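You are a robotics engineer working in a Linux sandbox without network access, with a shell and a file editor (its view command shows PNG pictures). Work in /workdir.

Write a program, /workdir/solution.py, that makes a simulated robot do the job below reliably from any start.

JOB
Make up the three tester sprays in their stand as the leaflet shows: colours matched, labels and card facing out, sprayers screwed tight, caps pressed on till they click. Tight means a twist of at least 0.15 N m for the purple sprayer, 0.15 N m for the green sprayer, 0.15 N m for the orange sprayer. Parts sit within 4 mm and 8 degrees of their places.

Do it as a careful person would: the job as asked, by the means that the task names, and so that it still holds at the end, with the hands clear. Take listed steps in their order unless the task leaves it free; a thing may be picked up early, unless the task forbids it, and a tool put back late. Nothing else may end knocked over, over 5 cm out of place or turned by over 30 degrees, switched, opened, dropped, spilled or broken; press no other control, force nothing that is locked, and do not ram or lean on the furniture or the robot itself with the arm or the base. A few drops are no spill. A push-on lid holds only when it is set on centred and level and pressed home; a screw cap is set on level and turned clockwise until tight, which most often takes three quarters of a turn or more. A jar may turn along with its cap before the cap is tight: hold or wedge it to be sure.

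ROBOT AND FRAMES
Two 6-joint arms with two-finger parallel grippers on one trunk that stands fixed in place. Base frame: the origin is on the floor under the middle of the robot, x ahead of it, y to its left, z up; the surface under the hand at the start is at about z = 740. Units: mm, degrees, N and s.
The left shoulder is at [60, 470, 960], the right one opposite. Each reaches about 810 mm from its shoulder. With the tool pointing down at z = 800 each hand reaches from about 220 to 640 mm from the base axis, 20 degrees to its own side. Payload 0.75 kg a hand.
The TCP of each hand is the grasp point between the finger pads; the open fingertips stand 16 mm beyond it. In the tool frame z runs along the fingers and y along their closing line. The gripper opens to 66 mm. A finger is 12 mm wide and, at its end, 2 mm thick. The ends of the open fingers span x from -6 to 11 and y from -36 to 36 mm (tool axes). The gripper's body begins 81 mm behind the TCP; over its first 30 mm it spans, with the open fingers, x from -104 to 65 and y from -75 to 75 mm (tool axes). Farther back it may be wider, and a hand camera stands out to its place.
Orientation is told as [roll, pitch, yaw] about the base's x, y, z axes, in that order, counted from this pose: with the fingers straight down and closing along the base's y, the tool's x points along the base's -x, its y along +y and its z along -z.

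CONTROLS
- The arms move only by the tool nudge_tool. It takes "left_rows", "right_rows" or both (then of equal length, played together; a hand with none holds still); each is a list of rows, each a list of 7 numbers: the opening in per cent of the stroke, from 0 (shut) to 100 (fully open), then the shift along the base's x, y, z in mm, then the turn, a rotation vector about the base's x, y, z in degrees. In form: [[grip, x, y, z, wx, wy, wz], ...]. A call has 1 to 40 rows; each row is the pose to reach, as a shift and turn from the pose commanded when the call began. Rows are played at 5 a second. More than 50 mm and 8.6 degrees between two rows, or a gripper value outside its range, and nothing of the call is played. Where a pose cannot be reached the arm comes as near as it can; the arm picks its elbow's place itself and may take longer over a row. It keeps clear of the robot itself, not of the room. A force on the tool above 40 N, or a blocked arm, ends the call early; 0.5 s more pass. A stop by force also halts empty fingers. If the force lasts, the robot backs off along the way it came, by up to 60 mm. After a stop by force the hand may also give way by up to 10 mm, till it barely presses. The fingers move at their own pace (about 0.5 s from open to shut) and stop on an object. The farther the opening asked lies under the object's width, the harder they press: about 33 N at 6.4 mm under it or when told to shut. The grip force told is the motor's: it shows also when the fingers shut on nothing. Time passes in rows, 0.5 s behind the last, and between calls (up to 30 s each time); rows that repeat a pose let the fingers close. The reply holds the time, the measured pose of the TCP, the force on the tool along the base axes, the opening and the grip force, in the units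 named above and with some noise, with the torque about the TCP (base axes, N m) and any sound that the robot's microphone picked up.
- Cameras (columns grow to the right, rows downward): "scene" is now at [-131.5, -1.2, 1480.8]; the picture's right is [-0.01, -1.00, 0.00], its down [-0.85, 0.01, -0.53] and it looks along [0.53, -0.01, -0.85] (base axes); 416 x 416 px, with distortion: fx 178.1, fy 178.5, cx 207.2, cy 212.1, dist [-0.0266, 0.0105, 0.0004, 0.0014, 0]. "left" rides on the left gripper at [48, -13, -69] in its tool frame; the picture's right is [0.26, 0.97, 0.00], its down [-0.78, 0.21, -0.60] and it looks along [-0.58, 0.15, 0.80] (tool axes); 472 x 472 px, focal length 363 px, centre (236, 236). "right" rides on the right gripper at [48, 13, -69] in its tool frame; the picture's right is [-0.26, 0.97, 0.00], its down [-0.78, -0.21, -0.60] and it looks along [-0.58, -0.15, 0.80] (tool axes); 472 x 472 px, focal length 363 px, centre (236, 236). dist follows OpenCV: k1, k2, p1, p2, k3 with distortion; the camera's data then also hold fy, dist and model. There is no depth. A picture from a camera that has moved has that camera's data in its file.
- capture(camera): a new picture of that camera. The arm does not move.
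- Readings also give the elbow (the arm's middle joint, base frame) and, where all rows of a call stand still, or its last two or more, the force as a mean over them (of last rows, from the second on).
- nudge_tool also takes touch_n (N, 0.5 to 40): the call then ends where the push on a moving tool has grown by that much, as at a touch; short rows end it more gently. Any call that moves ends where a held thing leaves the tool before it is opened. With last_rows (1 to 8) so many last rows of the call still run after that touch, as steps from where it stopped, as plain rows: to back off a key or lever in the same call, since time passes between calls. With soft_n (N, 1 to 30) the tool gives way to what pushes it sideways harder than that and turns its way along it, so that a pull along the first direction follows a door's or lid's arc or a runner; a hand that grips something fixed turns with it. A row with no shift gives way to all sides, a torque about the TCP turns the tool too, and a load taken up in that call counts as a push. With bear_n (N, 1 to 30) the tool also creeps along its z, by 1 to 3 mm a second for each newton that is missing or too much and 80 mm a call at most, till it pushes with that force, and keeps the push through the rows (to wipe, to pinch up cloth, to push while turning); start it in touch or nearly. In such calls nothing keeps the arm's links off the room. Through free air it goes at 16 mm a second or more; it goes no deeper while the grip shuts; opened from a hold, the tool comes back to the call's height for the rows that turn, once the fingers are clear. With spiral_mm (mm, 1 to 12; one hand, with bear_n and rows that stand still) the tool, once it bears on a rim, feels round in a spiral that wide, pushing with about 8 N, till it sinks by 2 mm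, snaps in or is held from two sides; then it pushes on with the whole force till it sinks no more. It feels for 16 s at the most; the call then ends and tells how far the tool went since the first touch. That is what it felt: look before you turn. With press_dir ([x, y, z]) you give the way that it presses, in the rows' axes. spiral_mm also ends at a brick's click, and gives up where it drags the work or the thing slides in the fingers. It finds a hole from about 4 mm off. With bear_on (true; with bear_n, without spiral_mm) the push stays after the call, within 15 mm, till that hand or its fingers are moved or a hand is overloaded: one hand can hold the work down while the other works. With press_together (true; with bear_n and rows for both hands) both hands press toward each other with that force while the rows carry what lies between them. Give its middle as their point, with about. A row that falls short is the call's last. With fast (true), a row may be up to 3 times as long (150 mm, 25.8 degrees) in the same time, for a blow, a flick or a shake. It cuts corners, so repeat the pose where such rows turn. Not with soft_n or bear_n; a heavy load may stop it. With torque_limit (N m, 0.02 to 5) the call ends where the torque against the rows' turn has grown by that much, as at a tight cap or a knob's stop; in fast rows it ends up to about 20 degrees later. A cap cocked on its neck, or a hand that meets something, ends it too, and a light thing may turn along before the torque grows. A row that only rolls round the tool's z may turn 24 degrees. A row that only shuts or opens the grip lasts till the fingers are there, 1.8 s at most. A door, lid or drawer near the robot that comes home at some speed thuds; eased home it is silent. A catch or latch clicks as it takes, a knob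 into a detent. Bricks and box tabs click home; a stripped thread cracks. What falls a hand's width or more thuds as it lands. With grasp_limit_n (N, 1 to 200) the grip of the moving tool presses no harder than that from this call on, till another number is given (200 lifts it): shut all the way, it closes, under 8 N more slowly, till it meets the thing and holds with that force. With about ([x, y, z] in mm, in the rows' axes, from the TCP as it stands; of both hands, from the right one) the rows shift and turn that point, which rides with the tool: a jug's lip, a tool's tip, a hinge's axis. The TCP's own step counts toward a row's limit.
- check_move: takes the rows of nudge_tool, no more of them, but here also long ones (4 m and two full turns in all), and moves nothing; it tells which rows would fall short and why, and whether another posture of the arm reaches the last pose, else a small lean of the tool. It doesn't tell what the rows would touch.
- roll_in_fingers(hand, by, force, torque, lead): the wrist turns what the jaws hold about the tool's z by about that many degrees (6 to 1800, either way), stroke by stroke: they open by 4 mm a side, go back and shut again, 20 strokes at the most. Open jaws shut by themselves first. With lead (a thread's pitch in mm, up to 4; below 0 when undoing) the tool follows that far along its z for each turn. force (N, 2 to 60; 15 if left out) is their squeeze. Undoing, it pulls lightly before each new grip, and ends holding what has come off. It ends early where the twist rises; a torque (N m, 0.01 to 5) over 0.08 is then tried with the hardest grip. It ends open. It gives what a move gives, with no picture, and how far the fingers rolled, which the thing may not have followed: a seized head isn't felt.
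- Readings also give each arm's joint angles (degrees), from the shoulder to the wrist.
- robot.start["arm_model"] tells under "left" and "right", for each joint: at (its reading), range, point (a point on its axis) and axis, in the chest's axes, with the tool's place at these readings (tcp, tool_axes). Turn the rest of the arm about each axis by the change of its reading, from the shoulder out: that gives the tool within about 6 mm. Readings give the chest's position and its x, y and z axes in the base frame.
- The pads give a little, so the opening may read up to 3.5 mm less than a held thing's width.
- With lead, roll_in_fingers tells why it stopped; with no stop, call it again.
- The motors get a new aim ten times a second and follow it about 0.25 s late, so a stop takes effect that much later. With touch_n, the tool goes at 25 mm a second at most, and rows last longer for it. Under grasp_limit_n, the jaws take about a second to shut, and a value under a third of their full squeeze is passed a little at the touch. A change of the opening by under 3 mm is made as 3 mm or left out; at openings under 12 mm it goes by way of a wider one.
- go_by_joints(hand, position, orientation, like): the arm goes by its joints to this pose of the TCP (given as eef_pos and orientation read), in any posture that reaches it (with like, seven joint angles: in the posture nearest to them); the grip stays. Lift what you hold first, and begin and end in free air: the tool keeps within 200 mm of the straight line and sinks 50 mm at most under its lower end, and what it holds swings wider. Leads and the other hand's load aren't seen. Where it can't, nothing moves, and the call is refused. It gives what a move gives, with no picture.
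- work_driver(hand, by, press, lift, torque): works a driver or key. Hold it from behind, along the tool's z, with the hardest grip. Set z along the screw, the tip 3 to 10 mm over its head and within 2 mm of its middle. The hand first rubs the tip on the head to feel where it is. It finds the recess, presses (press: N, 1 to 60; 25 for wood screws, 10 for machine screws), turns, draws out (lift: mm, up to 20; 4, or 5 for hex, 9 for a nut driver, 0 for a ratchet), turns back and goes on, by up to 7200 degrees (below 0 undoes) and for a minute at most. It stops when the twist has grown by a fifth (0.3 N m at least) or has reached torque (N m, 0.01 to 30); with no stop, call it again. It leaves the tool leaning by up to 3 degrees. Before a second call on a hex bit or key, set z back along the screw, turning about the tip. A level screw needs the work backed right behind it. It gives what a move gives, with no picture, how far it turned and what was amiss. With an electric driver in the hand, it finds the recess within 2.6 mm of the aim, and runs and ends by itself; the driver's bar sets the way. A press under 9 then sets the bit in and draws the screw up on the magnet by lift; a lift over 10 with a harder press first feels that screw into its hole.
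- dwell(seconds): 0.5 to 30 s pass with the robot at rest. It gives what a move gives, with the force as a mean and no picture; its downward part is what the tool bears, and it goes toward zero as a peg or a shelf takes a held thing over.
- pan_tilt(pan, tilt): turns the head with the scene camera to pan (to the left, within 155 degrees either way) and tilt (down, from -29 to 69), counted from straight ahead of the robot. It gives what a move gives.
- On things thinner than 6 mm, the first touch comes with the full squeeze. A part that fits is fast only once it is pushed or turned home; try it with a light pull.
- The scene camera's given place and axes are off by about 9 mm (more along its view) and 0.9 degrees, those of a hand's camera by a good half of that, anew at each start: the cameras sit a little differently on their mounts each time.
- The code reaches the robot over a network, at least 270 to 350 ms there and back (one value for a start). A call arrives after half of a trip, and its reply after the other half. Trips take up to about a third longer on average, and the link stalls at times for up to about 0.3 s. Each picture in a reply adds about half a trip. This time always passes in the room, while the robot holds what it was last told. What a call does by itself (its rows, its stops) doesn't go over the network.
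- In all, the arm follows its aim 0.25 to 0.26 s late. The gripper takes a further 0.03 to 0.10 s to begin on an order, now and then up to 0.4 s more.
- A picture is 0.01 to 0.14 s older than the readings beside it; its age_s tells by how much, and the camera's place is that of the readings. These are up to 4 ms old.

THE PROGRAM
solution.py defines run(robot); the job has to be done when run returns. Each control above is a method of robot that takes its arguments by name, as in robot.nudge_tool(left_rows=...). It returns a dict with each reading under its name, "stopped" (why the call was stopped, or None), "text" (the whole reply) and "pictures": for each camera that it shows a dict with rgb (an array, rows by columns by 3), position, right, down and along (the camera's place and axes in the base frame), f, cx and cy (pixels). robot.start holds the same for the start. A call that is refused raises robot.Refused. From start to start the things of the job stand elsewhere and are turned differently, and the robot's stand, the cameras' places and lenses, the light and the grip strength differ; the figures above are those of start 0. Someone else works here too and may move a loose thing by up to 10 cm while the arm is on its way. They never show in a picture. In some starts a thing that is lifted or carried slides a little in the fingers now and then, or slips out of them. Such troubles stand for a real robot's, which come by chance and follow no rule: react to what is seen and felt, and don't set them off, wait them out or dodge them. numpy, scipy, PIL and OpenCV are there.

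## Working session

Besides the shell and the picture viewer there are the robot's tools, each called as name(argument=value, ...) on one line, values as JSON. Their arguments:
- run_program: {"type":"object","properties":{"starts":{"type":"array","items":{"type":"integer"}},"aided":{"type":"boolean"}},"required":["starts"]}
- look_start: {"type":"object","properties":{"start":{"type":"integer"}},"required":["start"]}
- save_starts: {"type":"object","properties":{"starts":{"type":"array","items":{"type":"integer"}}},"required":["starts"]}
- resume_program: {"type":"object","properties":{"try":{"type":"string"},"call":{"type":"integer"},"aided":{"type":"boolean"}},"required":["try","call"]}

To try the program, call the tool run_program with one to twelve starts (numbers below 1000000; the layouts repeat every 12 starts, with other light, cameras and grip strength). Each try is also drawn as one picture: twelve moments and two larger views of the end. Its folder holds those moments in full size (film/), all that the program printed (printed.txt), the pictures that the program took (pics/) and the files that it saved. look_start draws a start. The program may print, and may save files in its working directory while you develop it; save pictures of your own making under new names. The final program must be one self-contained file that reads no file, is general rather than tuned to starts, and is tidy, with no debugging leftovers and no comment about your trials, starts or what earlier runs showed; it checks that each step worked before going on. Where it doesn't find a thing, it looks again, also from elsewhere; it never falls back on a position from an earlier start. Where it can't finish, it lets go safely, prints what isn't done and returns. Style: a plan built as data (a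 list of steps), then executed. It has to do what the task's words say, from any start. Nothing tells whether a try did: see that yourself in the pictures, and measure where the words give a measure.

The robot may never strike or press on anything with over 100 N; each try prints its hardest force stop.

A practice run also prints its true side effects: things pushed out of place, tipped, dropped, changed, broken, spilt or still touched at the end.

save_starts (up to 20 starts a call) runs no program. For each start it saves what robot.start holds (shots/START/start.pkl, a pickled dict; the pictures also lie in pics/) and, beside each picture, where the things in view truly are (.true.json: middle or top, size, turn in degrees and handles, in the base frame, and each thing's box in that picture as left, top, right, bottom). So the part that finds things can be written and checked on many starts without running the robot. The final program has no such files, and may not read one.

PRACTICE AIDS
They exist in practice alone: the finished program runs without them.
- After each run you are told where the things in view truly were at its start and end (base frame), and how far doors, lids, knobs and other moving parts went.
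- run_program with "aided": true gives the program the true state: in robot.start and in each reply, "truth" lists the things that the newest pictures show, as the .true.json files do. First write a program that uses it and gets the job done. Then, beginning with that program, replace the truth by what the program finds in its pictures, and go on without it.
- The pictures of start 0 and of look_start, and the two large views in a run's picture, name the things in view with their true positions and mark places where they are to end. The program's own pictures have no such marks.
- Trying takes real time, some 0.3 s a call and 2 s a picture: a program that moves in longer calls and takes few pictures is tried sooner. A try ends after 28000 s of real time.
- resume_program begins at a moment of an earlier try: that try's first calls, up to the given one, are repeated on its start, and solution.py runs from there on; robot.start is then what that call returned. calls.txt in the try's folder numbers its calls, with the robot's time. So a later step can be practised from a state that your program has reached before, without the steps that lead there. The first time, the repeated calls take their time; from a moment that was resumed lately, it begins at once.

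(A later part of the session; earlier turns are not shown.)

```bash
cd /workdir && cat src/h_job.py src/i_plan.py
```

```text
# ---------------------------------------------------------------- handling

Fitting = collections.namedtuple("Fitting", "height rest squeeze gates")    # final height, first rest above it, N
Gate = collections.namedtuple("Gate", "kind mouth play")    # what the part enters, how far above its final height
FITTINGS = {
    "bottle": Fitting(POCKET_FLOOR, 0, 28, [Gate("stand", POCKET_TOP - POCKET_FLOOR, 1.6)]),
    "cartridge": Fitting(POCKET_FLOOR + NECK_TOP - FLANGE, 0, 15, [Gate("bottle", FLANGE, 1.2)]),
    "sprayer": Fitting(POCKET_FLOOR + 80, 4.8, 20, [Gate("cartridge", 77, 2.0), Gate("bottle", NECK_TOP - 80, 1.2)]),
    "cap": Fitting(POCKET_FLOOR + 80 + COLLAR_TOP, 1.7, 12, [Gate("sprayer", 20, 1.4)]),
    "card": Fitting(SLOT_FLOOR, 0, FULL, [Gate("stand", SLOT_TOP - SLOT_FLOOR, 1.4)])}
TIGHT = 0.2    # N m beyond the wrist's own friction
SLIDES = [pose()] + [pose(shift) for shift in ([0, 0, 6], [0, 0, 12], [0, 0, -6], [6, 0, 0], [-6, 0, 0])] + [
    pose(PAD - 6 * UP, ry(turn)) @ pose(6 * UP - PAD) for turn in (-24, -12, 12, 24)]


def held_doubt(part, tool, shift, turn):
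    """How sure a part's pose in the fingers is, as an information matrix."""
    at_pads = np.eye(6)
    at_pads[:3, 3:] = np.radians(np.cross(np.eye(3), carry(tool, PAD - 5 * UP) - part.p)).T
    spread = np.array([shift, 0.7, shift, 0.7 * turn, turn, 0.7 * turn])
    rows = block_diag(tool[:3, :3].T, tool[:3, :3].T) @ at_pads / spread[:, None]
    return rows.T @ rows


def squared(grasp):
    """The grasp once the pads have turned the part parallel to themselves."""
    pad, closing = carry(grasp, PAD - 4 * UP), grasp[:3, 1]
    return pose(pad, rot(unit(np.cross(closing, UP)) * (angle(closing, UP) - 90))) @ pose(-pad) @ grasp


def sits_at(part, place):
    miss = offset(part.T, place)
    turn = angle(part.axis, UP) if part.kind in ROUND else norm(miss[3:])
    return norm(miss[:2]) < 5 and -4 < miss[2] < FITTINGS[part.kind].rest + 3.5 and turn < 8


class Hold:
    """An arm with a part in its fingers; grasp is the tool's pose in the part's frame."""

    def __init__(self, arm, part, grasp):
        self.arm, self.part, self.grasp = arm, part, grasp
        self.width, self.origin = arm.gap, (part.T, arm.T)

    @property
    def T(self):
        return self.arm.T @ inv(self.grasp)

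    @property
    def tip(self):
        """The part's lower end, in the tool frame."""
        return carry(inv(self.grasp), self.part.shape.bounds[0] * UP)

    def tool_pose(self, place, wanted):
        """The tool's pose with the part at the place; a round part is turned to bring it near the wanted one."""
        if self.part.kind not in ROUND:
            return place @ self.grasp
        turn = place[:3, :3].T @ wanted[:3, :3] @ self.grasp[:3, :3].T
        return place @ pose(R=rz(np.degrees(np.arctan2(turn[1, 0] - turn[0, 1], turn[0, 0] + turn[1, 1])))) @ self.grasp


class Handling(Bench):
    """Takes parts and puts them down."""
    hold = None

    def home(self, part):
        """Where the part is to end."""
        if part is self.stand:
            return part.T
        x, y = (SLOT_X, 0) if part.kind == "card" else (0, POCKET_YS[self.pockets.index(part.colour)])
        return self.stand.T @ pose([x, y, FITTINGS[part.kind].height])

    def holder(self, part, gate=0):
        kind = FITTINGS[part.kind].gates[gate].kind
        return self.stand if kind == "stand" else self.get(kind, part.colour)

    def goal(self, part, gate=-1):
        """Its home, moved onto the axis of the part that it goes into or over."""
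        goal = self.home(part)
        if part.kind in ROUND:
            goal[:2, 3] = self.holder(part, gate).core[:2]
        return goal

    def at_home(self, part):
        if part is self.stand or part in self.seated:
            return True
        if part is None or (part.kind == "bottle" and part.colour is None):
            return False
        return self.at_home(self.holder(part)) and sits_at(part, self.goal(part))

    def look(self, arm):
        """A new picture. Loose parts that it should show, and does not, come into doubt."""
        view, held = super().look(arm), self.hold and self.hold.part
        if held:
            held.T = self.hold.T
        for part in self.besides(held):
            if part.kind in ROUND and norm(part.p - view.eye) < 420 and not self.at_home(part):
                points = carry(part.T, np.outer(part.shape.waist + np.linspace(-5, 5, 6), UP))
                if view.shows(points, self.besides(part)).all() and part.colour not in view.pick(view.tints, view.project(points)):
                    if part not in self.doubted: note("suspect", part)
                    self.doubted.add(part)
        return view

    def widest(self, part, T, width):
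        """The widest opening with which the fingers can come to this pose."""
        stops = T @ pose(np.outer([0, -BACK_OFF / 2, -BACK_OFF], UP))
        gaps = np.minimum(width + np.array([30, 22, 15, 9]), OPEN)
        rooms = np.array([self.planner.room(stops, hand_balls(gap), [part], 6).min() for gap in gaps])
        return gaps[np.argmax(rooms > rooms.max() - 0.5)]

    def above(self, arm, T, height, elbow=0.0):
        """The pose raised by that much, or as far as the arm reaches with its elbow bent so far."""
        raised = shifted(T, np.outer(np.linspace(height, 0, 9), UP))
        q = arm.angles(raised[:-1])
        return raised[np.argmax(np.r_[(leeway(q) > 1) & (q[:, 2] > elbow), True])]

    def approach(self, part, arm, grasp, width):
        """Brings the open fingers before the part, and measures it from there."""
        near = part.T @ grasp @ pose(-BACK_OFF * UP)
        views = self.looks(part, 1, -part.T[:3, 0]) if part.kind == "card" else []
        self.travel(arm, arm.angles(self.above(arm, near, 45, BENT)))
        self.doubted.add(part)
        if arm.gap < OPEN - 3 and self.planner.room(arm.T, hand_balls(OPEN)) > 5:
            arm.jaws(OPEN)
        views.append(self.look(arm))
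        arm.opening = self.widest(part, part.T @ grasp, width)
        arm.line(near)
        views.append(self.look(arm))
        believed, upright = part.T, abs(part.axis[2]) > 0.995
        score = self.refit(part, views, (2, 2, 1.2, 2 - 1.6 * upright, 2 - 1.6 * upright, 3), 0.3)
        latest = Edges(part, views[-1], self.bodies)
        gone = len(latest.local) > 20 and latest.agreement().mean() < 0.1
        note("approach", part, score=score, latest=latest.agreement().mean(), n=len(latest.local), moved=offset(part.T, believed))
        if gone or score < 0.33 or norm(offset(part.T, believed)[3:]) > 30:
            part.T = believed
            raise Trouble(f"the {part} is not as it was")

    def grip(self, part, arm, T, width, force):
        """Shuts the fingers on the part with the tool at this pose."""
        if arm.settle(T, 1.0, PAD, 3) > 2.5 and arm.settle(T, 2.5, PAD, 3) > 4:
            raise Trouble(f"the fingers do not get to the {part}")
        arm.jaws(0, force)
        if arm.squeeze < 0.6 * min(force, 25):
            arm.jaws(0, force)
        if not max(width - 4.5, -1) < arm.gap < width + 3:
            raise Trouble(f"the fingers missed the {part}")

    def let_go(self, part, arm):
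        """Opens the fingers and draws them back."""
        arm.jaws(min(self.widest(part, arm.T, arm.gap), arm.gap + 16))
        self.hold = None
        arm.line(arm.T @ pose(-BACK_OFF * UP), pace=0.5)
        clear = self.above(arm, arm.T, 30, BENT)
        arm.opening = max(arm.opening, OPEN * (self.planner.room(np.array([arm.T, clear]), hand_balls(OPEN)).min() > 5))
        arm.line(clear)

    def take(self, part, leg):
        """Grips the part and lifts it."""
        arm = self.arms[leg.hand]
        self.approach(part, arm, leg.first, leg.width)
        arm.settle(part.T @ leg.first @ pose(-14 * UP), 1.5, PAD, 2)
        self.grip(part, arm, part.T @ leg.first, leg.width, FITTINGS[part.kind].squeeze)
        aside = carry(inv(arm.T) @ part.T @ leg.first, PAD) * [0, 1, 0]
        self.hold = Hold(arm, part, squared(inv(part.T) @ arm.T @ pose(aside)))
        arm.line(self.above(arm, arm.T, max(LIFT[part.kind], 45)), pace=0.4)
        self.measure([arm])

    def measure(self, arms, holder=None):
        """Measures how the part sits in the fingers. Returns how the holder is shifted in the same pictures."""
        hold, part, views = self.hold, self.hold.part, [self.look(arm) for arm in arms]
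        tool = views[0].tool

        def refit(guesses, bias):
            """Fits the part from each guess; the first one is preferred by bias."""
            tries = []
            for part.T in guesses:
                doubt = held_doubt(part, tool, len(arms), 1.5 * len(arms))
                tries.append((fit(part, views, self.bodies, doubt, WIDE, 1.2) + bias * (not tries), part.T))
            best, part.T = max(tries, key=lambda pair: pair[0])
            return best

        score = refit(tool @ np.array(SLIDES) @ inv(hold.grasp), 0.14 / len(arms))
        if part.kind == "bottle":
            refit(part.T @ pose(R=rz(np.array([0.0, -8, 8, -16, 16, -24, 24]))), 0.04 / len(arms) ** 2)
        if hold.arm.gap < 1.2 and (hold.width > 1.8 or score < 0.25 or hold.arm.emptied):
            note("lost", part, score=score, gap=hold.arm.gap)
            part.T, self.hold = shifted(hold.T, (TABLE + 25 - carry(hold.T, hold.part.shape.blocks[0, :3])[2]) * UP), None
            raise Trouble(f"the {part} is no longer in the fingers")
        if score < 0.25 or hold.arm.gap < hold.width - 2.5:
            note("blind", part, score=score, gap=hold.arm.gap)
            part.T = part.T if score > 0.35 else hold.T
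            if holder is not None:
                raise Trouble(f"the {part} has shifted in the fingers")
        shift, scores = np.zeros(3), None
        if holder is not None:
            believed = holder.T
            scores = fit_together([(part, held_doubt(part, tool, 2, 3)), (holder, (2.2, 2.2, 1.8, 0.3, 0.3, 1))],
                                  views, self.bodies, WIDE[1:], 1.2)
            shift, holder.T = carry(holder.T @ inv(believed), part.p) - part.p, believed
        note("measure", part, k=int(norm(offset(inv(tool) @ part.T, inv(hold.grasp))) > 6), score=score, both=np.round(scores or 0, 2).tolist(), moved=offset(inv(tool) @ part.T, inv(hold.grasp)), shift=shift, gap=hold.arm.gap)
        hold.grasp = inv(part.T) @ tool
        return shift

    def can_put(self, place, wanted):
        """Whether the part, as it has come to sit in the fingers, can be brought to the place."""
        hold, T = self.hold, self.hold.tool_pose(place, wanted)
        stops = shifted(T, np.outer([0, 25], UP))
        return leeway(hold.arm.angles(stops)).min() > 0 and self.planner.room(T, hand_balls(hold.width), [hold.part]) > -1.5

    def call_helper(self, place, wanted):
        """Brings the other hand's camera to where it sees the held part go to the place."""
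        arm, part, helper = self.hold.arm, self.hold.part, self.other(self.hold.arm)
        T = self.hold.tool_pose(place, wanted)
        postures = [arm.q, arm.angles(T), arm.angles(shifted(T @ pose(-BACK_OFF * UP), 20 * UP))]
        planner = self.planner.beside([body for q in postures for body in arm.bodies(q)])
        points = part.shape.edges[::4, :3]
        points = np.r_[carry(shifted(place, FITTINGS[part.kind].gates[0].mouth * UP), points), carry(place, points)]
        eye = (arm.T @ MOUNT[arm.hand])[:3, 3]
        _, q = planner.viewpoint(part, points, {helper.hand: helper}, [eye], None if part.kind in ROUND else -place[:3, 0])
        helper.opening = OPEN
        self.go(helper, q)
        return helper

    def lower(self, T, start, end):
        """Lowers the tool from start to end above the pose T. Returns the height at which it stays."""
        arm = self.hold.arm
        heights = np.r_[start - 7, np.linspace(start - 13, end, max(int((start - end - 3) / 18) + 1, 1) + 1)]
        for height in sorted({max(height, end) for height in heights}, reverse=True):
            arm.line(shifted(T, height * UP), pace=0.3)
            reached = (carry(arm.T, self.hold.tip) - carry(T, self.hold.tip))[2]
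            note("down", height=height, off=carry(arm.T, self.hold.tip) - carry(shifted(T, height * UP), self.hold.tip), force=arm.force)
            if reached > height + 5:
                break
        return reached

    def centre(self, place, wanted, height, arms, holder, play):
        """Holds the part that high over the place, as the holder shows it. Returns the tool's pose at the place."""
        hold = self.hold
        for _ in arms:
            T = hold.tool_pose(shifted(place, self.measure(arms, holder)), wanted)
            if norm(carry(hold.arm.T, hold.tip) - carry(shifted(T, height * UP), hold.tip)) < play * 0.4:
                break
            hold.arm.settle(shifted(T, height * UP), play * 0.45, hold.tip)
        return T

    def put(self, place, wanted, final=False):
        """Sets the held part down, at its home or on a rest, and lets go."""
        hold, arm, part = self.hold, self.hold.arm, self.hold.part
        _, rest, _, gates = FITTINGS[part.kind]
        if final:
            holders, places = zip(*((self.holder(part, k), self.goal(part, k)) for k in range(len(gates))))
        elif part.kind == "card":
            holders, places = [self.get("foot")], [place]
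        else:
            rest, gates, holders, places = 0, [Gate("table", 2, 3)], [None], [place]
        height = gates[0].mouth + 22
        self.travel(arm, arm.angles(self.above(arm, hold.tool_pose(place, wanted), height)), part, hold.grasp)
        part.T = hold.T
        arms, k = [arm], 0
        with contextlib.suppress(*[Trouble] * (not final)):
            arms.append(self.call_helper(place, wanted))
        for attempt in range(10):
            aside = rz(137.0 * attempt)[:, 0] * gates[k].play * 0.6 * (attempt > 1 + k)
            height = min(height, gates[k].mouth + 3)
            T = self.centre(shifted(places[k], aside), wanted, height, arms, holders[k], gates[k].play)
            height = self.lower(T, height, gates[k + 1].mouth + 3 if gates[k + 1:] else rest - 2.5)
            if height < rest + 4.5:
                miss = -self.measure(arms, holders[k]) + part.p - places[k][:3, 3]
                note("seated", part, miss=miss)
                if miss[2] < rest + 4 and norm(miss[:2]) < 5 or not holders[k]:
                    break
                height = gates[k].mouth
            if gates[k + 1:] and height < gates[k + 1].mouth + 6:
                k += 1
            else:
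                k -= k > 0 and height > gates[k].mouth + 6
                height = min(height + 5, gates[k].mouth + 3)
                arm.line(shifted(T, height * UP), pace=0.3)
        else:
            raise Trouble(f"the {part} does not go into its place")
        self.let_go(part, arm)
        part.T = hold.tool_pose(shifted(places[k], [*miss[:2], rest]), wanted) @ inv(hold.grasp)
        spread = (2, 2, 2, 0.5, 0.5, 4) if holders[k] else (1, 1, 0.4, 0.3, 0.3, 3)
        score = self.refit(part, [self.look(a) for a in arms], spread, 1.0)
        note("put", part, score=score, off=part.p - place[:3, 3], lean=angle(part.axis, place[:3, 2]))
        if score > 0.45:
            self.doubted.discard(part)

    def set_aside(self):
        """Puts the held part on a rest, or else back where it was."""
        hold, arm, part = self.hold, self.hold.arm, self.hold.part
        self.measure([arm])
        arm.line(self.above(arm, arm.T, LIFT[part.kind] * (part.p[2] < TABLE + 170)), pace=0.4)
        place, wanted = self.planner.best_rest(part, arm.hand, hold.grasp, hold.width) or hold.origin
        self.put(place, wanted)

    def set_down(self):
        """Lowers the held part onto whatever is below it."""
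        balls = part_balls(self.hold.part)
        height = (carry(self.hold.T, balls[:, :3])[:, 2] - balls[:, 3]).min() - TABLE
        self.lower(shifted(self.hold.arm.T, -height * UP), height, -2)
        self.hold.part.T = self.hold.T

    def gauge(self, sprayer):
        """Measures a sprayer on its bottle, and tells whether it is upright and screwed down."""
        views, seat = self.looks(sprayer, 2), self.goal(sprayer)
        tries = [(sprayer.at(shifted(seat, rise * UP)), 0.5) for rise in (0, FITTINGS["sprayer"].rest)]
        tries += [(sprayer.at(seat @ pose(-80 * UP, rz(turn) @ ry(10) @ rz(-turn)) @ pose(82 * UP)), 3) for turn in range(0, 360, 45)]
        scores = [fit(body, views, self.besides(sprayer), (2, 2, 3, lean, lean, 1), WIDE, 0.3) - 0.03 * lean for body, lean in tries]
        sprayer.T = tries[np.argmax(scores)][0].T
        note("screwed", sprayer, rise=sprayer.p[2] - seat[2, 3], lean=angle(sprayer.axis, UP), scores=np.round(scores, 2).tolist())
        return max(scores) > 0.3 and sprayer.p[2] - seat[2, 3] < 2.6 and angle(sprayer.axis, UP) < 4

    def straighten(self, sprayer):
        """Sets a bottle that leans in its pocket upright, by the sprayer's collar."""
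        hand, grasps = self.planner.stroke(sprayer)
        arm, upright = self.arms[hand], pose([*self.home(sprayer)[:2, 3], sprayer.p[2] - 2])
        self.approach(sprayer, arm, grasps[0], 31)
        self.grip(sprayer, arm, sprayer.T @ grasps[0], 31, 20)
        arm.settle(upright @ grasps[0], 1.5, PAD, 2)
        sprayer.T = upright
        self.let_go(sprayer, arm)

    def tighten(self, sprayer):
        """Screws the sprayer down in strokes, till the twist is high in two grips in a row."""
        sprayer.T = pose(sprayer.p)
        hand, grasps = self.planner.stroke(sprayer)
        arm, twists, firm = self.arms[hand], [], False
        self.approach(sprayer, arm, grasps[0], 31)
        poses = pose(sprayer.p) @ grasps
        path = arm.angles(shifted(poses, -np.outer(1 + np.arange(len(poses)) / 24, UP)))
        for _ in range(4 + 200 // (len(path) - 1)):
            self.grip(sprayer, arm, poses[0], 31, 27)
            k, width, was_firm, firm = 0, arm.gap, firm, False
            while k < len(path) - 1 and not firm and arm.gap > width - 1.2:
                steps = path[k + 1:k + (3 if was_firm and k < 8 else 5)]
                stopped = arm.follow(steps, torque_limit=TIGHT + 0.08)
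                k += len(steps)
                twists.append(arm.torque[2])
                firm = stopped or twists[-1] > TIGHT + np.clip(np.median(twists), 0.03, 0.08)
                if firm: note("firm", sprayer, k=k, n=len(twists), stopped=stopped, twist=twists[-1], true=tr(sprayer))
            if firm and was_firm and k <= 8:
                note("tight", sprayer, hand=hand, lean=angle(poses[0, :3, 2], -UP), n=len(twists), base=np.median(twists), last=np.round(twists[-4:], 2).tolist())
                self.let_go(sprayer, arm)
                return
            arm.jaws(44)
            arm.follow(arm.angles(poses[k::-1]))
        note("loose", sprayer, twists=np.round(twists, 2).tolist())
        raise Trouble(f"the {sprayer} does not get tight")

    def snaps(self):
        return sum("snap" in sound or "click" in sound for arm in self.arms.values() for sound in arm.sounds)

    def press(self, cap):
        """Presses on the cap with shut fingers, harder and harder till it clicks."""
        cap.T = pose(cap.p)
        hand, grasp = self.planner.poke(cap)
        arm, snaps = self.arms[hand], self.snaps()
        self.approach(cap, arm, grasp, 36)
        T = pose(cap.p) @ grasp
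        arm.jaws(0)
        arm.settle(shifted(T, 4 * UP), 0.8, PAD)
        for force in (4, 10, 14, 18, 22):
            arm.follow([arm.angles(shifted(T, -2 * UP))], pace=0.4, push=np.array([0, 0, -force, 0, 0, 0.0]))
            note("press", cap, force=force, off=offset(arm.T, T)[:3], felt=arm.force, true=tr(cap))
            if self.snaps() > snaps:
                break
        arm.line(shifted(T, 30 * UP), pace=0.4)
        arm.jaws(OPEN)


# --------------------------------------------------------------------- job

Step = collections.namedtuple("Step", "action kind outcome")    # each is done for all parts of its kind
PLAN = [
    Step("make_room", "sprayer", None),
    Step("make_room", "cartridge", None),
    Step("make_room", "cap", None),
    Step("place", "bottle", "in its pocket with the label out"),
    Step("place", "cartridge", "in its bottle"),
    Step("screw", "sprayer", "screwed tight"),
    Step("click", "cap", "pressed on"),
    Step("place", "card", "in its slot"),
    Step("inspect", "bottle", "seen in its place at the end"),
    Step("inspect", "cap", "seen in its place at the end"),
    Step("inspect", "card", "seen in its place at the end")]
ATTEMPTS = 5


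class Job(Handling):
    """The actions of the plan. Each may be repeated, and raises Trouble unless it has worked."""

    def __init__(self, robot):
        super().__init__(robot)
        self.troubles = (Trouble, robot.Refused, ValueError, IndexError)
        self.mounted, self.clicked = {}, set()

    def loose(self):
        return [b for b in self.bodies if b.kind in FITTINGS and not self.at_home(b) and b not in self.mounted.values()]

    def find(self, kind, colour):
        """The part, after a new look at all whose places are in doubt."""
        while self.doubted:
            self.locate(next(iter(self.doubted)))
        twins = [b for b in self.bodies if b.kind == "bottle" and self.get(b.kind, b.colour) is not b]
        for bottle in twins + [self.get(b.kind, b.colour) for b in twins]:
            bottle.colour, bottle.shape = None, SHAPES["bottle", None]
        for _ in range(5):
            if self.get(kind, colour) is not None:
                return self.get(kind, colour)
            if kind == "bottle" and self.get(kind) is not None:
                self.identify(self.get(kind))
            else:
                self.search(kind, colour)
        raise Trouble(f"the {Body(kind, colour, pose())} cannot be made out")

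    def identify(self, bottle):
        """Looks for the bottle's label on each face; where none shows, moves it into the open."""
        for face in sorted(np.r_[bottle.T[:3, :2].T, -bottle.T[:3, :2].T], key=lambda face: -face[0]):
            if read_label(self.looks(bottle, 1, face), bottle, self.bodies):
                note("identified", bottle)
                return
        self.hop(bottle, None)

    def hop(self, part, goal, depth=0):
        """Moves the part to the goal, or to a rest on the way there; or else moves what hinders that."""
        leg = self.planner.route(part, goal)
        note("route", part, cost=leg.cost, hand=leg.hand, lean=angle(leg.first[:3, 2], -UP), to=leg.place[:3, 3])
        if leg.cost < np.inf:
            self.take(part, leg)
            if self.can_put(leg.place, leg.place @ leg.last):
                self.put(leg.place, leg.place @ leg.last, leg.place is goal)
            else:
                note("regrasp", part)
                self.set_aside()
            return
        ends = np.array([part.middle] + ([] if goal is None else [goal[:3, 3]]))
        others = sorted((b for b in self.loose() if b is not part and b.kind != "card"),
                        key=lambda b: norm(b.middle - ends).min())
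        for count in range(1, min(len(others), 3) + 1) if depth < 2 else ():
            if self.planner.without(others[:count]).route(part, goal).cost < np.inf:
                self.hop(others[count - 1], None, depth + 1)
                return
        leg = self.planner.last_resort(part) if part.kind in TOPMOST else leg
        note("last resort", part, cost=leg.cost, hand=leg.hand)
        if leg.cost == np.inf:
            self.doubted.add(part)
            raise Trouble(f"there is no way to move the {part}")
        self.take(part, leg)
        self.set_aside()

    def make_room(self, kind, colour):
        """Moves a part into the open if it lies in the stand, or would be hard to reach once that is filled."""
        filling = [Body(k, c, pose()) for k in ("bottle", "sprayer") for c in range(3)]
        filling = [body.at(self.home(body)) for body in filling]
        for _ in range(3):
            part = self.find(kind, colour)
            earlier = [b for b in self.bodies if b.kind in list(FITTINGS)[:list(FITTINGS).index(kind)]]
            later = self.planner.without(earlier).beside(filling).grasp_costs(part, part.T, [part]).min()
            unfilled = self.planner.without(earlier).grasp_costs(part, part.T, [part]).min()
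            room = self.planner.without(self.bodies).beside(filling).room(shifted(part.T, 10 * UP), part_balls(part))
            if room > 6 and later <= min(unfilled + 4, 10):
                return
            self.hop(part, None)

    def place(self, kind, colour):
        for _ in range(7):
            part = self.find(kind, colour)
            if not self.at_home(self.holder(part)):
                raise Trouble(f"what is to hold the {part} is not in its place")
            if self.at_home(part):
                self.seated.add(part)
                return part
            self.hop(part, self.goal(part))
        raise Trouble(f"the {part} does not get to its place")

    def screw(self, kind, colour):
        if colour in self.mounted:
            self.gauge(self.mounted[colour])
        else:
            self.mounted[colour] = self.place(kind, colour)
        sprayer = self.mounted[colour]
        try:
            if angle(sprayer.axis, UP) > 4:
                self.straighten(sprayer)
            self.tighten(sprayer)
        finally:
            self.doubted.discard(sprayer)
        if not self.gauge(sprayer):
            raise Trouble(f"the {sprayer} is not upright and screwed down")

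    def click(self, kind, colour):
        cap = self.place(kind, colour)
        self.press(cap)
        if self.snaps() <= len(self.clicked):
            raise Trouble(f"the {cap} did not click")
        self.clicked.add(colour)
        self.doubted.discard(cap)

    def inspect(self, kind, colour):
        part = self.find(kind, colour)
        score = self.refit(part, self.looks(part, 2, -self.stand.T[:3, 0]), (2, 2, 2, 2, 2, 4), 0.5)
        note("inspect", part, score=score, off=offset(part.T, self.home(part)))
        if score < 0.3 or not sits_at(part, self.home(part)):
            self.doubted.add(part)
            raise Trouble(f"the {part} is not in its place")

    def recover(self):
        """Puts down what is held, and takes both arms out of the way."""
        for way in (self.set_aside, self.set_aside, self.set_aside, self.set_down):
            if self.planner is not None:
                self.planner.mishaps += [arm.T for arm in self.arms.values() if way == self.set_aside and not arm.parked]
            with contextlib.suppress(*self.troubles):
                if self.hold is not None:
                    way()
        for arm in self.arms.values():
            with contextlib.suppress(*self.troubles):
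                if not arm.parked and self.planner is not None:
                    self.let_go(None, arm)
        for arm in self.arms.values():
            with contextlib.suppress(*self.troubles):
                if self.planner is not None:
                    self.park(arm)
                arm.reset(PARKED)
                arm.jaws(OPEN)

    def attempt(self, action, *arguments):
        """Tries an action once, and tells whether it worked."""
        try:
            getattr(self, action)(*arguments)
            snap(" ".join(map(str, (action, *arguments))))
            return True
        except self.troubles as trouble:
            print(f"Setback: {trouble}.")
            if not isinstance(trouble, Trouble): traceback.print_exc(file=__import__("sys").stdout)
            self.recover()
            snap("recovered")
            return False

    def work(self, plan):
        """Carries out the plan, and returns what is not done."""
        if self.planner is None and not any(self.attempt("survey") for _ in range(3)):
            return ["the bench could not be made out"]
        undone = []
        for action, kind, outcome in plan:
            colours = [None] if kind == "card" else [0, 1, 2]
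            for _ in range(ATTEMPTS if outcome else 2):
                colours = [colour for colour in colours if not self.attempt(action, kind, colour)]
            undone += [f"the {Body(kind, colour, pose())} is not {outcome}" for colour in colours if outcome]
        for arm in self.arms.values():
            self.attempt("park", arm)
        return undone
```

```bash
cd /workdir && cat src/e_arm.py src/f_plan.py
```

```text
# -------------------------------------------------------------------- arms

OPEN, FULL = 66.0, 200    # the widest opening, and the grip limit that allows the full squeeze
PARKED = np.array([0.0, -20, 110, 0, 90, 0])


def sag(hand, q):
    """How far the joints rest below their aim, for each row of joint angles."""
    def heights(angles):
        elbow, wrist, T = links(hand, angles)
        return np.stack([elbow[..., 2], wrist[..., 2], T[..., 2, 3]], -1)

    levers = np.degrees(heights(q[..., None, :] + 0.01 * np.eye(6)) - heights(q)[..., None, :]) / 10
    return np.sum(levers * [[0, 0, 0], [1.01, 1.22, 0.74], [0, 1.96, 0], [0, 0, 2.48], [0, 0, 1.96], [0, 0, 0]], -1)


def stiction(sags):
    """How far the aim must lead a joint to move it."""
    return [0.3, 0.13, 0.28, 0.15, 0.13, 0.33] + abs(sags) * [0, 0.52, 0.37, 0, 0, 0]


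def subdivide(hand, path, pace):
    """The path of joint angles in steps that one row may make."""
    rows = [path[0]]
    for a, b in zip(path, path[1:]):
        T = forward(hand, np.linspace(a, b, 11))
        steps = offset(T[1:], T[:-1]) * 10 / pace
        rows += list(np.linspace(a, b, int(max(norm(steps[:, :3]).max() / 34, norm(steps[:, 3:]).max() / 6)) + 2)[1:])
    return np.array(rows)


class Arm:
    """Moves one arm along true poses, making up for its sag and friction."""
    COMPLIANCE = np.array([0.3, 0.3, 0.3, 1.0, 1.0, 2.0])    # degrees for each N m

    def __init__(self, robot, hand, calibration):
        self.robot, self.hand, self.calibration = robot, hand, calibration
        self.opening, self.tweak, self.sounds, self.emptied = OPEN, np.zeros(6), [], False
        self.read(robot.start)
        self.aim, self.bias, self.trust = self.q + sag(hand, self.q), np.zeros(6), 0

    def read(self, reply):
        R = Rotation.from_euler("xyz", reply[self.hand + "_orientation"], degrees=True).as_matrix()
        self.q = inverse(self.hand, pose(reply[self.hand + "_eef_pos"], R * [-1, 1, -1])) + self.tweak
        self.gap, self.squeeze = reply[self.hand + "_finger_gap"], reply[self.hand + "_grasp_force"]
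        self.force, self.torque = np.array(reply[self.hand + "_ft_force"]), np.array(reply[self.hand + "_ft_torque"])
        self.sounds.append(str(reply.get("heard", "")))
        self.emptied |= "left the tool" in str(reply.get("stopped"))

    @property
    def T(self):
        return self.calibration.tool(self.hand, self.q)

    @property
    def parked(self):
        return abs(self.q - PARKED).max() < 6

    def angles(self, T):
        return self.calibration.angles(self.hand, T)

    def bodies(self, q):
        """The arm as an obstacle, at these joint angles."""
        elbow, wrist, _ = links(self.hand, q)
        tool = self.calibration.tool(self.hand, q)
        limbs = [Body("limb", None, pose(a, along(b - a)), LIMB) for a, b in ((SHOULDER[self.hand], elbow), (elbow, wrist))]
        return finger_bodies(tool, self.gap) + [Body("palm", None, tool, PALM)] + limbs

    def reset(self, q):
        """Goes to these joint angles by an absolute order, after which the aim is known exactly."""
        aim, side = q + sag(self.hand, q), SIDE[self.hand]
        T = forward(self.hand, aim)
        angles = Rotation.from_matrix(T[:3, :3] * [-1, 1, -1]).as_euler("xyz", degrees=True)
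        like = np.insert(q * [side, 1, 1, side, 1, side], 2, 0)
        try:
            self.read(self.robot.go_by_joints(hand=self.hand, position=T[:3, 3].tolist(), orientation=angles.tolist(),
                                              like=like.tolist()))
            self.aim, self.trust = aim, 3
        except self.robot.Refused:
            self.aim, self.trust = self.q + sag(self.hand, self.q), 0
        self.bias = np.zeros(6)

    def give_way(self, why):
        self.reset(self.q)
        raise Trouble(f"the {self.hand} arm {why}")

    def play(self, aims, **options):
        """Sends these joint aims as rows, and tells whether a torque limit ended them."""
        aims = subdivide(self.hand, [self.aim, *aims], 1.38)[1:]
        for first in range(0, len(aims), 25):
            some = aims[first:first + 25]
            twists = offset(forward(self.hand, some), forward(self.hand, self.aim))
            rows = np.c_[np.full(len(some), 100 * self.opening / OPEN), twists].tolist()
            reply = self.robot.nudge_tool(**{self.hand + "_rows": rows}, **options)
            self.read(reply)
            self.aim = some[-1]
            if "torque_limit" in options and reply["stopped"]:
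                twist = self.torque
                self.reset(self.q)
                self.torque = twist
                return True
            if reply["stopped"] or "out of reach" in reply["text"]:
                self.give_way(reply["stopped"] or "fell short")
        return False

    def follow(self, path, pace=1.0, push=None, **options):
        """Goes through these joint angles; push is a force and torque (N, N m) to bear at the same time."""
        rows = subdivide(self.hand, [self.q, *path], pace)
        moves, sags = np.diff(rows, axis=0), sag(self.hand, rows)
        ways = np.clip(np.r_[moves[:1], moves] / 0.04, -1, 1)
        aims = rows + sags + ways * stiction(sags) + self.bias
        if push is not None:
            J = jacobian(self.hand, rows[-1])
            aims[1:] += self.COMPLIANCE * (np.degrees(J[:3].T @ push[:3]) / 1000 + J[3:].T @ push[3:])
        if self.play(aims, **options):
            return True
        lag = norm(self.T[:3, 3] - self.calibration.tool(self.hand, rows[-1])[:3, 3])
        if lag > 30:
            self.give_way("did not get there")
        if push is None and lag < 4 + 8 / (1 + self.trust):
            self.trust = min(self.trust + 1, 4)
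            self.bias += (abs(moves[-1]) > 0.1) * np.clip(rows[-1] - self.q, -0.6, 0.6) / self.trust
        return False

    def line(self, T, step=12.0, **options):
        """Goes straight to a pose."""
        start = self.T
        twist = offset(T, start)
        count = int(max(norm(twist[:3]) / step, norm(twist[3:]) / 5)) + 1
        path = self.angles(np.array([nudged(start, twist * (k + 1) / count) for k in range(count)]))
        if leeway(path).min() < min(-3, leeway(self.q) - 1):
            raise Trouble(f"the {self.hand} arm cannot reach there")
        self.follow(path, **options)

    def settle(self, T, within=0.7, point=(0, 0, 0), tries=4):
        """Goes to a pose, and corrects till a point of the tool is that near its place. Returns how near it is."""
        for _ in range(tries):
            self.line(T)
            miss = norm(carry(self.T, point) - carry(T, point))
            if miss < within:
                break
        return miss

    def jaws(self, opening, force=FULL):
        self.opening, self.emptied = opening, False
        rest = self.q + sag(self.hand, self.q) + self.bias
        self.play(np.tile(rest, (3 if opening else 6, 1)), grasp_limit_n=force)

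    def look(self):
        view = View(self.hand, self.robot.capture(camera=self.hand)["pictures"][self.hand], self.gap)
        self.tweak, self.q = self.tweak + view.q - self.q, view.q
        self.calibration.pose_view(view)
        return view


# ---------------------------------------------------------------- planning

PAD = np.array([3.2, 0, 15.4])    # the middle between the fingertips, in the tool frame
BACK_OFF = 36.0
NEAR, FAR = (165, 215, 280), (280, 340)    # distances of the camera for a close look and for a wide one
ROUND = ("cartridge", "sprayer", "cap")


def finger_balls():
    rows = []
    for back in (0, 3, 6.5, 10.5, 15, 20, 26, 33, 41, 50, 60, 72, 86):
        wide = min(back, 65)
        xs, ys = np.linspace(-1.2 - 0.358 * wide, 8.6 + 0.202 * wide, 4), np.linspace(0.099 * wide, 2 + 0.437 * wide, 3)
        rows += [(x, y, 15.4 - back, 0.05 * back) for x in xs for y in ys if x in xs[[0, 3]] or y != ys[1]]
    return np.array(rows)


FINGER_BALLS = finger_balls()
BODY_BALLS = np.array([(x, y, -91, 14) for x in (-12, 5) for y in range(-66, 67, 22)]
                      + [(x, 0, -107, 27) for x in (-45, -65, -88)] + [(53.5, y, -82, 17) for y in (-12, 12)]
                      + [(28, 0, -98, 18), (0, -25, -122, 30), (0, 25, -122, 30), (0, 0, -160, 40), (0, 0, -200, 42)], float)


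def hand_balls(gap):
    """Balls (x, y, z, radius in the tool frame) that cover the gripper."""
    finger = FINGER_BALLS + [0, gap / 2, 0, 0]
    return np.r_[finger, finger * [1, -1, 1, 1], BODY_BALLS]


def part_balls(part):
    """Balls (in the part's frame) that roughly fill it."""
    balls = []
    for block in part.shape.blocks:
        radius = min(max(block[3:6].min(), 2.5), 11)
        spans = np.maximum(block[3:6] - radius, 0)
        grid = itertools.product(*(np.linspace(-s, s, int(np.ceil(2 * s / max(radius, 6))) + 1) for s in spans))
        balls += [(*block[:3] + point, radius) for point in grid]
    return np.array(balls)


class Grasps:
    """The ways to hold a kind of part. Along the second axis of poses lie those that its symmetry makes alike."""
    SECTIONS = {    # height on the part, width there, reaches of the fingertips past that place, cost
        "bottle": [(86, 22, (7,), 0), (40, 42, (7,), 0), (56, 42, (7,), 0.4), (22, 42, (7,), 2)],
        "cartridge": [(40.5, 21.2, (3, 6), 0), (26, 15.2, (3,), 2)],
        "sprayer": [(13, 30.8, (3, 8), 0), (18, 30.8, (7,), 0.2), (5, 30.8, (5,), 0.4), (-15, 3.6, (6,), 5),
                    (-40, 3.6, (6,), 7)],
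        "cap": [(15, 25.5, (3, 8), 0), (8, 25.5, (5,), 0.5)]}

    def __init__(self, kind):
        leans, turns = np.arange(-170.0, 181, 10), np.arange(0, 360.0, 15)
        if kind == "card":
            ways = [(pose([0, y, 48], rz(turn) @ ry(180 - lean)), 1, 8, abs(y) / 40)
                    for y in (-40, -20, 0, 20, 40) for turn in (90, -90) for lean in leans if abs(lean) < 85]
            turns = np.zeros(1)
        else:
            ways = [(pose(height * UP, ry(180 - lean)), width, reach, cost + (reach < 4) * 0.7)
                    for height, width, reaches, cost in self.SECTIONS[kind] for reach in reaches for lean in leans]
        poses = np.array([T @ pose(reach * UP - PAD) for T, _, reach, _ in ways])
        self.widths, self.costs = np.array([(width, cost) for _, width, _, cost in ways]).T
        self.poses = pose(R=rz(turns)) @ poses[:, None]
        if kind == "bottle":
            self.poses = self.poses.reshape(-1, 1, 4, 4)
            self.widths, self.costs = np.repeat(self.widths, len(turns)), np.add.outer(self.costs, 1.5 * (turns % 45 > 0)).ravel()
            flat = (self.widths < 30) | (abs(self.poses[:, 0, :2, 1]).max(1) > 0.999)
            self.poses, self.widths, self.costs = self.poses[flat], self.widths[flat], self.costs[flat]
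        shape = SHAPES[kind, None if kind == "card" else 0]
        for k, (T, width) in enumerate(zip(self.poses[:, 0], self.widths)):
            balls = hand_balls(width + 3)
            if (shape.distance(carry(T, balls[:, :3])) - balls[:, 3] * (balls[:, 2] < -25)).min() < 1.2:
                self.costs[k] = np.inf


GRASPS = {kind: Grasps(kind) for kind in ("bottle", "cartridge", "sprayer", "cap", "card")}
LIFT = {"bottle": 40, "cartridge": 48, "sprayer": 85, "cap": 32, "card": 36}
TOPMOST = {"bottle": 90, "cartridge": 42, "sprayer": 22, "cap": 23}    # the highest place for a grip
Leg = collections.namedtuple("Leg", "cost hand first last width place")    # first, last: the grasp at both ends


def brink(spots):
    """The cost of setting something down so near the table's front edge."""
    return np.maximum(340 - spots[..., 0], 0) / 18


class Planner:
    """Chooses grasps, ways and viewpoints that keep clear of what is on the bench."""

    def __init__(self, calibration, bodies, clutter):
        self.calibration, self.bodies, self.clutter = calibration, bodies, clutter
        self.floor, self.mishaps = TABLE - 3, []

    def among(self, bodies):
        planner = copy.copy(self)
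        planner.bodies = bodies
        return planner

    def beside(self, bodies):
        return self.among(self.bodies + bodies)

    def without(self, bodies):
        return self.among([b for b in self.bodies if b not in bodies])

    @contextlib.contextmanager
    def keeping_high(self):
        """Keeps the hands above things whose places are not known."""
        floor, self.floor = self.floor, TABLE + 68
        try:
            yield
        finally:
            self.floor = floor

    def room(self, T, balls, skip=(), most=30.0):
        """For each pose, how far these balls stay from all else. The table and the stand may be brushed."""
        points = carry(T.reshape(-1, 4, 4), balls[:, :3]).reshape(-1, 3)
        radii = np.resize(balls[:, 3], len(points))
        room = np.minimum(points[:, 2] - self.floor, self.clutter.distance(points)) - radii
        for body in self.bodies:
            if body not in skip:
                near = np.flatnonzero(norm(points - body.middle) < body.radius + radii + most)
                local = carry(inv(body.T), points[near])
                close = np.maximum(body.shape.bounds[0] - local, local - body.shape.bounds[1]).max(1) < radii[near] + most
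                near, apart = near[close], body.shape.distance(local[close]) + (body.kind == "stand")
                room[near] = np.minimum(room[near], apart - radii[near])
        return np.minimum(room.reshape(*T.shape[:-2], len(balls)).min(-1), most)

    def arm_room(self, hand, q):
        """The same for the forearm and the upper arm's outer corner, at these joint angles."""
        elbow, wrist, _ = links(hand, q)
        corner = SHOULDER[hand] + (rz(q[..., 0]) @ ry(q[..., 1]))[..., 2] * FOREARM
        places = [wrist + share * (elbow - wrist) for share in (0.2, 0.45, 0.7, 1)] + [corner]
        return self.room(pose(places), np.array([[0, 0, 0, 34.0]])).min(0)

    def awkwardness(self, T, q):
        """The cost of an elbow too straight to aim well, and of poses like those at which something went wrong."""
        cost = (np.maximum(42 - q[..., 2].min(0), 0) / 7) ** 2
        for mishap in self.mishaps if len(T) else ():
            miss = offset(T, mishap)
            cost += 6 * np.exp(-(norm(miss[:, :3]) / 90) ** 2 - (norm(miss[:, 3:]) / 30) ** 2)
        return cost

    def access(self, hand, T, width, lift, skip):
        """The cost of holding something with the tool at each of these poses; infinite where it cannot be done.

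        With skip None, only the table counts as an obstacle.
        """
        balls, cost = hand_balls(width + 9), np.full(len(T), np.inf)
        ok = np.flatnonzero((T[:, 2, 2] < 0.05) & (norm(T[:, :3, 3] - HAND * T[:, :3, 2] - SHOULDER[hand]) < 615))
        room = np.minimum((T[ok, 2, :3] @ balls[:, :3].T - balls[:, 3]).min(1) + T[ok, 2, 3] - TABLE + 3, 14)
        ok, room = ok[room > 1.5], room[room > 1.5]
        stops = np.array([T[ok], T[ok] @ pose(-BACK_OFF * UP), shifted(T[ok], lift * UP)])
        q = self.calibration.angles(hand, stops)
        spare = np.where(np.ptp(q, axis=0).max(1) < 50, leeway(q).min(0), -1)
        for back in (0, BACK_OFF / 2, BACK_OFF) if skip is not None else ():
            alive = (room > 1.5) & (spare > 2)
            room[alive] = np.minimum(room[alive], self.room(stops[0, alive] @ pose(-back * UP), balls, skip, 14))
        if skip is not None:
            room = np.minimum(room, self.arm_room(hand, q[0]))
        tilt = angle(T[ok, :3, 2], -UP)
        cost[ok] = np.where((room > 1.5) & (spare > 2), 12 / room.clip(1) + 8 / spare.clip(1) + (tilt / 55) ** 2
                            + (T[ok, 2, 1] / 0.4) ** 2 + abs(q[0, :, 5]) / 250 + self.awkwardness(T[ok], q), np.inf)
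        return cost

    def grasp_costs(self, part, place, skip):
        """Costs by hand, way and turn of holding the part at this place."""
        grasps, lift = GRASPS[part.kind], LIFT[part.kind] if place[2, 3] > TABLE + 3 and place[2, 2] > 0.5 else 25
        costs = np.full((2,) + grasps.poses.shape[:2], np.inf)
        for hand, cost in zip(HANDS, costs):
            for width in np.unique(grasps.widths):
                ways = (grasps.widths == width) & np.isfinite(grasps.costs)
                T = (place @ grasps.poses[ways]).reshape(-1, 4, 4)
                cost[ways] = self.access(hand, T, width, lift, skip).reshape(-1, cost.shape[1])
        return costs + grasps.costs[:, None] / 2

    def free_spots(self, part, count):
        """Places on the table with room round them, spread out, those nearest to both arms first."""
        spots = np.array(list(itertools.product(range(270, 640, 20), range(-500, 300, 20), [TABLE])))
        room = self.room(pose(spots), np.array([[0, 0, 90, 0.0], [0, 0, 60, 0], [0, 0, 130, 0]]), [part], 90)
        flat = pose(spots + 87 * UP)
        room = np.minimum(room, self.room(flat, np.array([[0, 0, 0, 0.0]]), [part], 90))
        for body in self.bodies:
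            if body is not part:
                room = np.minimum(room, body.shape.distance(carry(inv(body.T), spots + 12 * UP)))
        worth = np.where(room > 42, room.clip(0, 75) * 3 - norm(spots[:, :2] - [340, 0]) - 20 * brink(spots), -np.inf)
        chosen = []
        while len(chosen) < count and worth.max() > -np.inf:
            chosen.append(spots[worth.argmax()])
            worth[norm(spots - chosen[-1]) < 50 + 15 * len(chosen)] = -np.inf
        return chosen

    def rests(self, part):
        """Poses at which the part may be put down on its way."""
        if part.kind == "card":
            return [b.T @ pose(FOOT_FLOOR * UP, rz(turn)) for b in self.bodies if b.kind == "foot" for turn in (0, 180)]
        rests = []
        for spot in self.free_spots(part, 6):
            if part.kind != "sprayer":
                rests += [pose(spot, rz(turn)) for turn in (range(0, 360, 45) if part.kind == "bottle" else [0])]
            if part.kind == "sprayer" or part.axis[2] < 0.7:
                lying = pose(part.shape.blocks[:, 3].max() * UP, ry(90)) @ pose(-part.shape.blocks[0, 2] * UP)
                rests += [pose(spot, rz(turn)) @ lying @ pose(R=rz(roll)) for turn in range(0, 360, 60)
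                          for roll in range(0, 360 if part.kind == "bottle" else 1, 90)]
        balls = part_balls(part)
        return [rest for rest in rests if self.room(shifted(rest, 8 * UP), balls, [part]) > 6]

    def best_rest(self, part, hand, grasp, width):
        """The rest that suits this grasp best, and the tool's pose there."""
        rests = np.reshape(self.rests(part), (-1, 1, 4, 4))
        poses = rests @ pose(R=rz(np.arange(0, 360 if part.kind in ROUND else 1, 15.0))) @ grasp
        poses = poses.reshape(-1, 4, 4)
        costs = self.access(hand, poses, width, 25, [part]) + brink(poses[:, :3, 3])
        if costs.min(initial=np.inf) == np.inf:
            return None
        return rests[costs.argmin() * len(rests) // len(poses), 0], poses[costs.argmin()]

    def route(self, part, goal):
        """The first leg of the cheapest way to the goal or, with no goal, to a rest (upright, for a bottle)."""
        places = [part.T] + [goal] * (goal is not None)
        costs = [self.grasp_costs(part, T, [part]) for T in places]
        checked = set(range(len(places)))
        if costs[0].min() < np.inf and (goal is None or (costs[0].min(2) + costs[1].min(2)).min() > 12):
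            places += self.rests(part)
            costs += [self.grasp_costs(part, T, None) for T in places[len(costs):]]
        ends = [T is goal or goal is None and (part.kind != "bottle" or T[2, 2] > 0.9) for T in places]
        while True:
            best = np.array([c.min(2).ravel() for c in costs])
            legs = np.array([(b + best).min(1) for b in best]) + 3 + brink(np.array(places)[:, :3, 3])
            legs[:, 0] = np.inf
            left = np.where(ends, 0, np.inf)
            for _ in range(3):
                left = np.minimum(left, (legs + left).min(1))
            stops = [(legs[0] + left).argmin()]
            while 0 < left[stops[-1]] < np.inf:
                stops.append((legs[stops[-1]] + left).argmin())
            if checked.issuperset(stops):
                break
            for k in set(stops) - checked:
                costs[k] = self.grasp_costs(part, places[k], [part])
                checked.add(k)
        to, grasps = stops[0], GRASPS[part.kind]
        hand, way = np.unravel_index((best[0] + best[to]).argmin(), costs[0].shape[:2])
        first, last = (grasps.poses[way, costs[k][hand, way].argmin()] for k in (0, to))
        return Leg(legs[0, to] + left[to], HANDS[hand], first, last, grasps.widths[way], places[to])

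    def last_resort(self, part):
        """The best grasp of all, be it shallow or slanting, for a part that no regular one reaches."""
        rng, best = np.random.default_rng(0), Leg(np.inf, *[None] * 5)
        for hand, (height, width, _, section_cost) in itertools.product(HANDS, Grasps.SECTIONS[part.kind]):
            top = min(height + 8, TOPMOST[part.kind])
            limits = np.array([[-200, -200, -22, height, 4], [200, 200, 22, top, 7]])
            balls, ways = hand_balls(width + 7), rng.uniform(*limits, (12000, 5))
            for spread in 0.75 ** np.arange(7):
                turn, lean, slant, level, reach = ways.T
                if part.kind == "bottle" and width > 30:
                    turn = turn + np.clip(90 * np.round(turn / 90) - turn, -45, 45) * 0.6
                grasps = pose(np.outer(level, UP), rz(turn) @ ry(180 - lean) @ rx(slant)) @ pose(np.outer(reach, UP) - PAD)
                T = part.T @ grasps
                stops = np.array([T, T @ pose(-BACK_OFF * UP), shifted(T, 25 * UP)])
                q = self.calibration.angles(hand, stops)
                ok = np.flatnonzero((leeway(q).min(0) > 2) & (np.ptp(q, axis=0).max(1) < 50) & (T[:, 2, 2] < 0))[:700]
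                room = np.minimum(self.room(stops[:, ok], balls, [part], 5).min(0), self.arm_room(hand, q[0, ok]))
                cost = (5 - room + abs(slant[ok]) / 10 + (level[ok] - height + 7 - reach[ok]) / 4 + section_cost / 2
                        + self.awkwardness(T[ok], q[:, ok]) / 3)
                order = np.argsort(cost)[:15]
                if len(ok) and room[order[0]] > -3 and cost.min() < best.cost:
                    best = Leg(cost.min(), hand, grasps[ok[order[0]]], None, width, None)
                steps = spread * rng.normal(0, (8, 6, 5, 2, 1), (25, len(order), 5))
                ways = (ways[ok[order]] + steps).reshape(-1, 5).clip(*limits)
                if not len(ways):
                    break
        return best

    def stroke(self, sprayer):
        """The hand and its grasps, five degrees apart, for the best clockwise stroke on the collar."""
        best = (np.inf, None, None)
        for hand, lean in itertools.product(HANDS, (0, 10, 20, 30, 40, 50, 60, -30, -45)):
            grasps = pose(R=rz(np.arange(540, 0, -5.0))) @ pose(11 * UP, ry(180 - lean)) @ pose(6 * UP - PAD)
            cost = self.access(hand, sprayer.T @ grasps, 35, 10, [sprayer])
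            spin = self.calibration.angles(hand, sprayer.T @ grasps)[:, 5]
            for count, first in itertools.product((11, 16, 21, 26), range(72)):
                span = slice(first, first + count)
                value = cost[span].max() + 100 / count + 100 * (abs(np.diff(spin[span])).max() > 30)
                if value < best[0]:
                    best = (value, hand, grasps[span])
        if best[0] > 100:
            raise Trouble(f"no hand can turn the {sprayer}")
        return best[1:]

    def poke(self, cap):
        """The hand and its pose for pressing on the middle of the cap's top with shut fingers."""
        poses = cap.T @ np.array([pose(25 * UP, rz(turn) @ ry(180 - lean)) @ pose(-PAD - [np.sign(lean) * 4.9, 0, 0])
                                  for turn in range(0, 360, 15) for lean in range(0, 61, 10)])
        costs = np.array([self.access(hand, poses, 0, 20, [cap]) for hand in HANDS])
        if not np.isfinite(costs.min()):
            raise Trouble(f"no hand can press the {cap}")
        hand, best = np.unravel_index(costs.argmin(), costs.shape)
        return HANDS[hand], inv(cap.T) @ poses[best]

    def way(self, hand, start, end, balls, skip=()):
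        """Joint angles to go through from start to end with these balls on the tool, and whether that way is clear."""
        path, clear = self.arc(hand, start, end, balls, skip)
        if not clear:
            out, back = (self.escape(hand, q, balls, skip) for q in (start, end))
            middle, clear = self.arc(hand, out[-1], back[-1], balls, skip)
            path = out[1:] + middle + back[-2::-1] if clear else path
        return path, clear

    def escape(self, hand, q, balls, skip):
        """Joint angles that lead from q out of a tight place, step by step."""
        rng, path = np.random.default_rng(0), [q]
        for _ in range(8):
            rows = path[-1] + np.multiply.outer(np.linspace(0, 1, 4), rng.normal(0, (1.5, 3, 4, 5, 5, 5), (200, 6)))
            T = self.calibration.tool(hand, rows)
            room = np.minimum(self.room(T, balls, skip), self.arm_room(hand, rows))
            allowed = (room.min(0) > min(room[0, 0], 4) - 1) & (leeway(rows[-1]) > min(leeway(q), 5))
            if room[0, 0] > 25 or not allowed.any():
                break
            worth = room[1:].mean(0) + room[-1] + 0.3 * T[-1, :, 2, 3]
            path.append(rows[-1, np.where(allowed, worth, -np.inf).argmax()])
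        return path

    def arc(self, hand, start, end, balls, skip):
        """The roomiest of some ways that rise, swing over and sink, and whether it is clear."""
        def raised(q, by):
            return np.clip(q - by * np.array([0, 1, -0.35, 0, -0.65, 0]), JOINT_LOW + 1, JOINT_HIGH - 1)

        lifts = (0, 6, 13, 22, 34)
        paths = [[start, raised(start, a), raised(end, b), end] for a in lifts for b in lifts]
        paths += [[start, raised(start, a), np.r_[start[0], PARKED[1:]], np.r_[end[0], PARKED[1:]], raised(end, a), end]
                  for a in lifts[1:4]]
        worth = []
        for path in paths:
            rows = subdivide(hand, path, 0.6)
            T = self.calibration.tool(hand, rows)
            room = np.minimum(self.room(T, balls, skip), self.arm_room(hand, rows))
            steps = norm(np.diff(T[:, :3, 3], axis=0))
            gone = np.r_[0, np.cumsum(steps)]
            wanted = np.minimum(28, np.minimum(room[0] + 0.25 * gone, room[-1] + 0.25 * (gone[-1] - gone)) - 2)
            worth.append((min(0, (room - wanted).min()), -len(T), room[1:-1].min(initial=30) - min(room[0], room[-1], 4)))
        best = max(range(len(paths)), key=lambda k: worth[k])
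        return paths[best][1:], worth[best][2] > -3

    def viewpoint(self, part, points, arms, taken, facing=None, far=NEAR):
        """The hand and joint angles for a good look at the points, from another side than the eyes already taken."""
        target, best = points.mean(0), (-np.inf, None, None)
        eyes = np.array([target + rz(turn) @ ry(90 - height)[:, 2] * distance for turn in range(0, 360, 20)
                         for height in (25, 40, 55, 72) for distance in far])
        others = [b for b in self.bodies if b is not part and norm(b.middle - target) < b.radius + 200]
        worth = np.array([np.mean(~np.any([b.shape.hides(carry(inv(b.T), points), carry(inv(b.T), eye)) for b in others]
                                          + [self.clutter.distance(points + 0.2 * (eye - points)) < 0], 0)) for eye in eyes])
        worth -= norm(eyes - target) / 600 + sum(np.exp(-(angle(eyes - target, eye - target) / 35) ** 2) for eye in taken)
        if facing is not None:
            worth += 1.5 * np.minimum(unit(eyes - target) @ facing, 0.7)
        for hand, arm in arms.items():
            T = np.array([[aim_camera(hand, eye, target, spin) for spin in (0, 70, -70, 140, -140)] for eye in eyes])
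            q = self.calibration.angles(hand, T)
            value = np.where((leeway(q) > 5) & (q[..., 2] > BENT), worth[:, None] - abs(q - arm.q).max(-1) / 400, -np.inf)
            value -= 0.15 * arm.parked
            for k in zip(*np.unravel_index(np.argsort(-value, axis=None)[:150], value.shape)):
                if value[k] > best[0] and min(self.room(T[k], hand_balls(OPEN)), self.arm_room(hand, q[k])) > 24:
                    best = (value[k], hand, q[k])
        if best[1] is None:
            raise Trouble(f"there is no way to look at the {part}")
        return best[1:]
```

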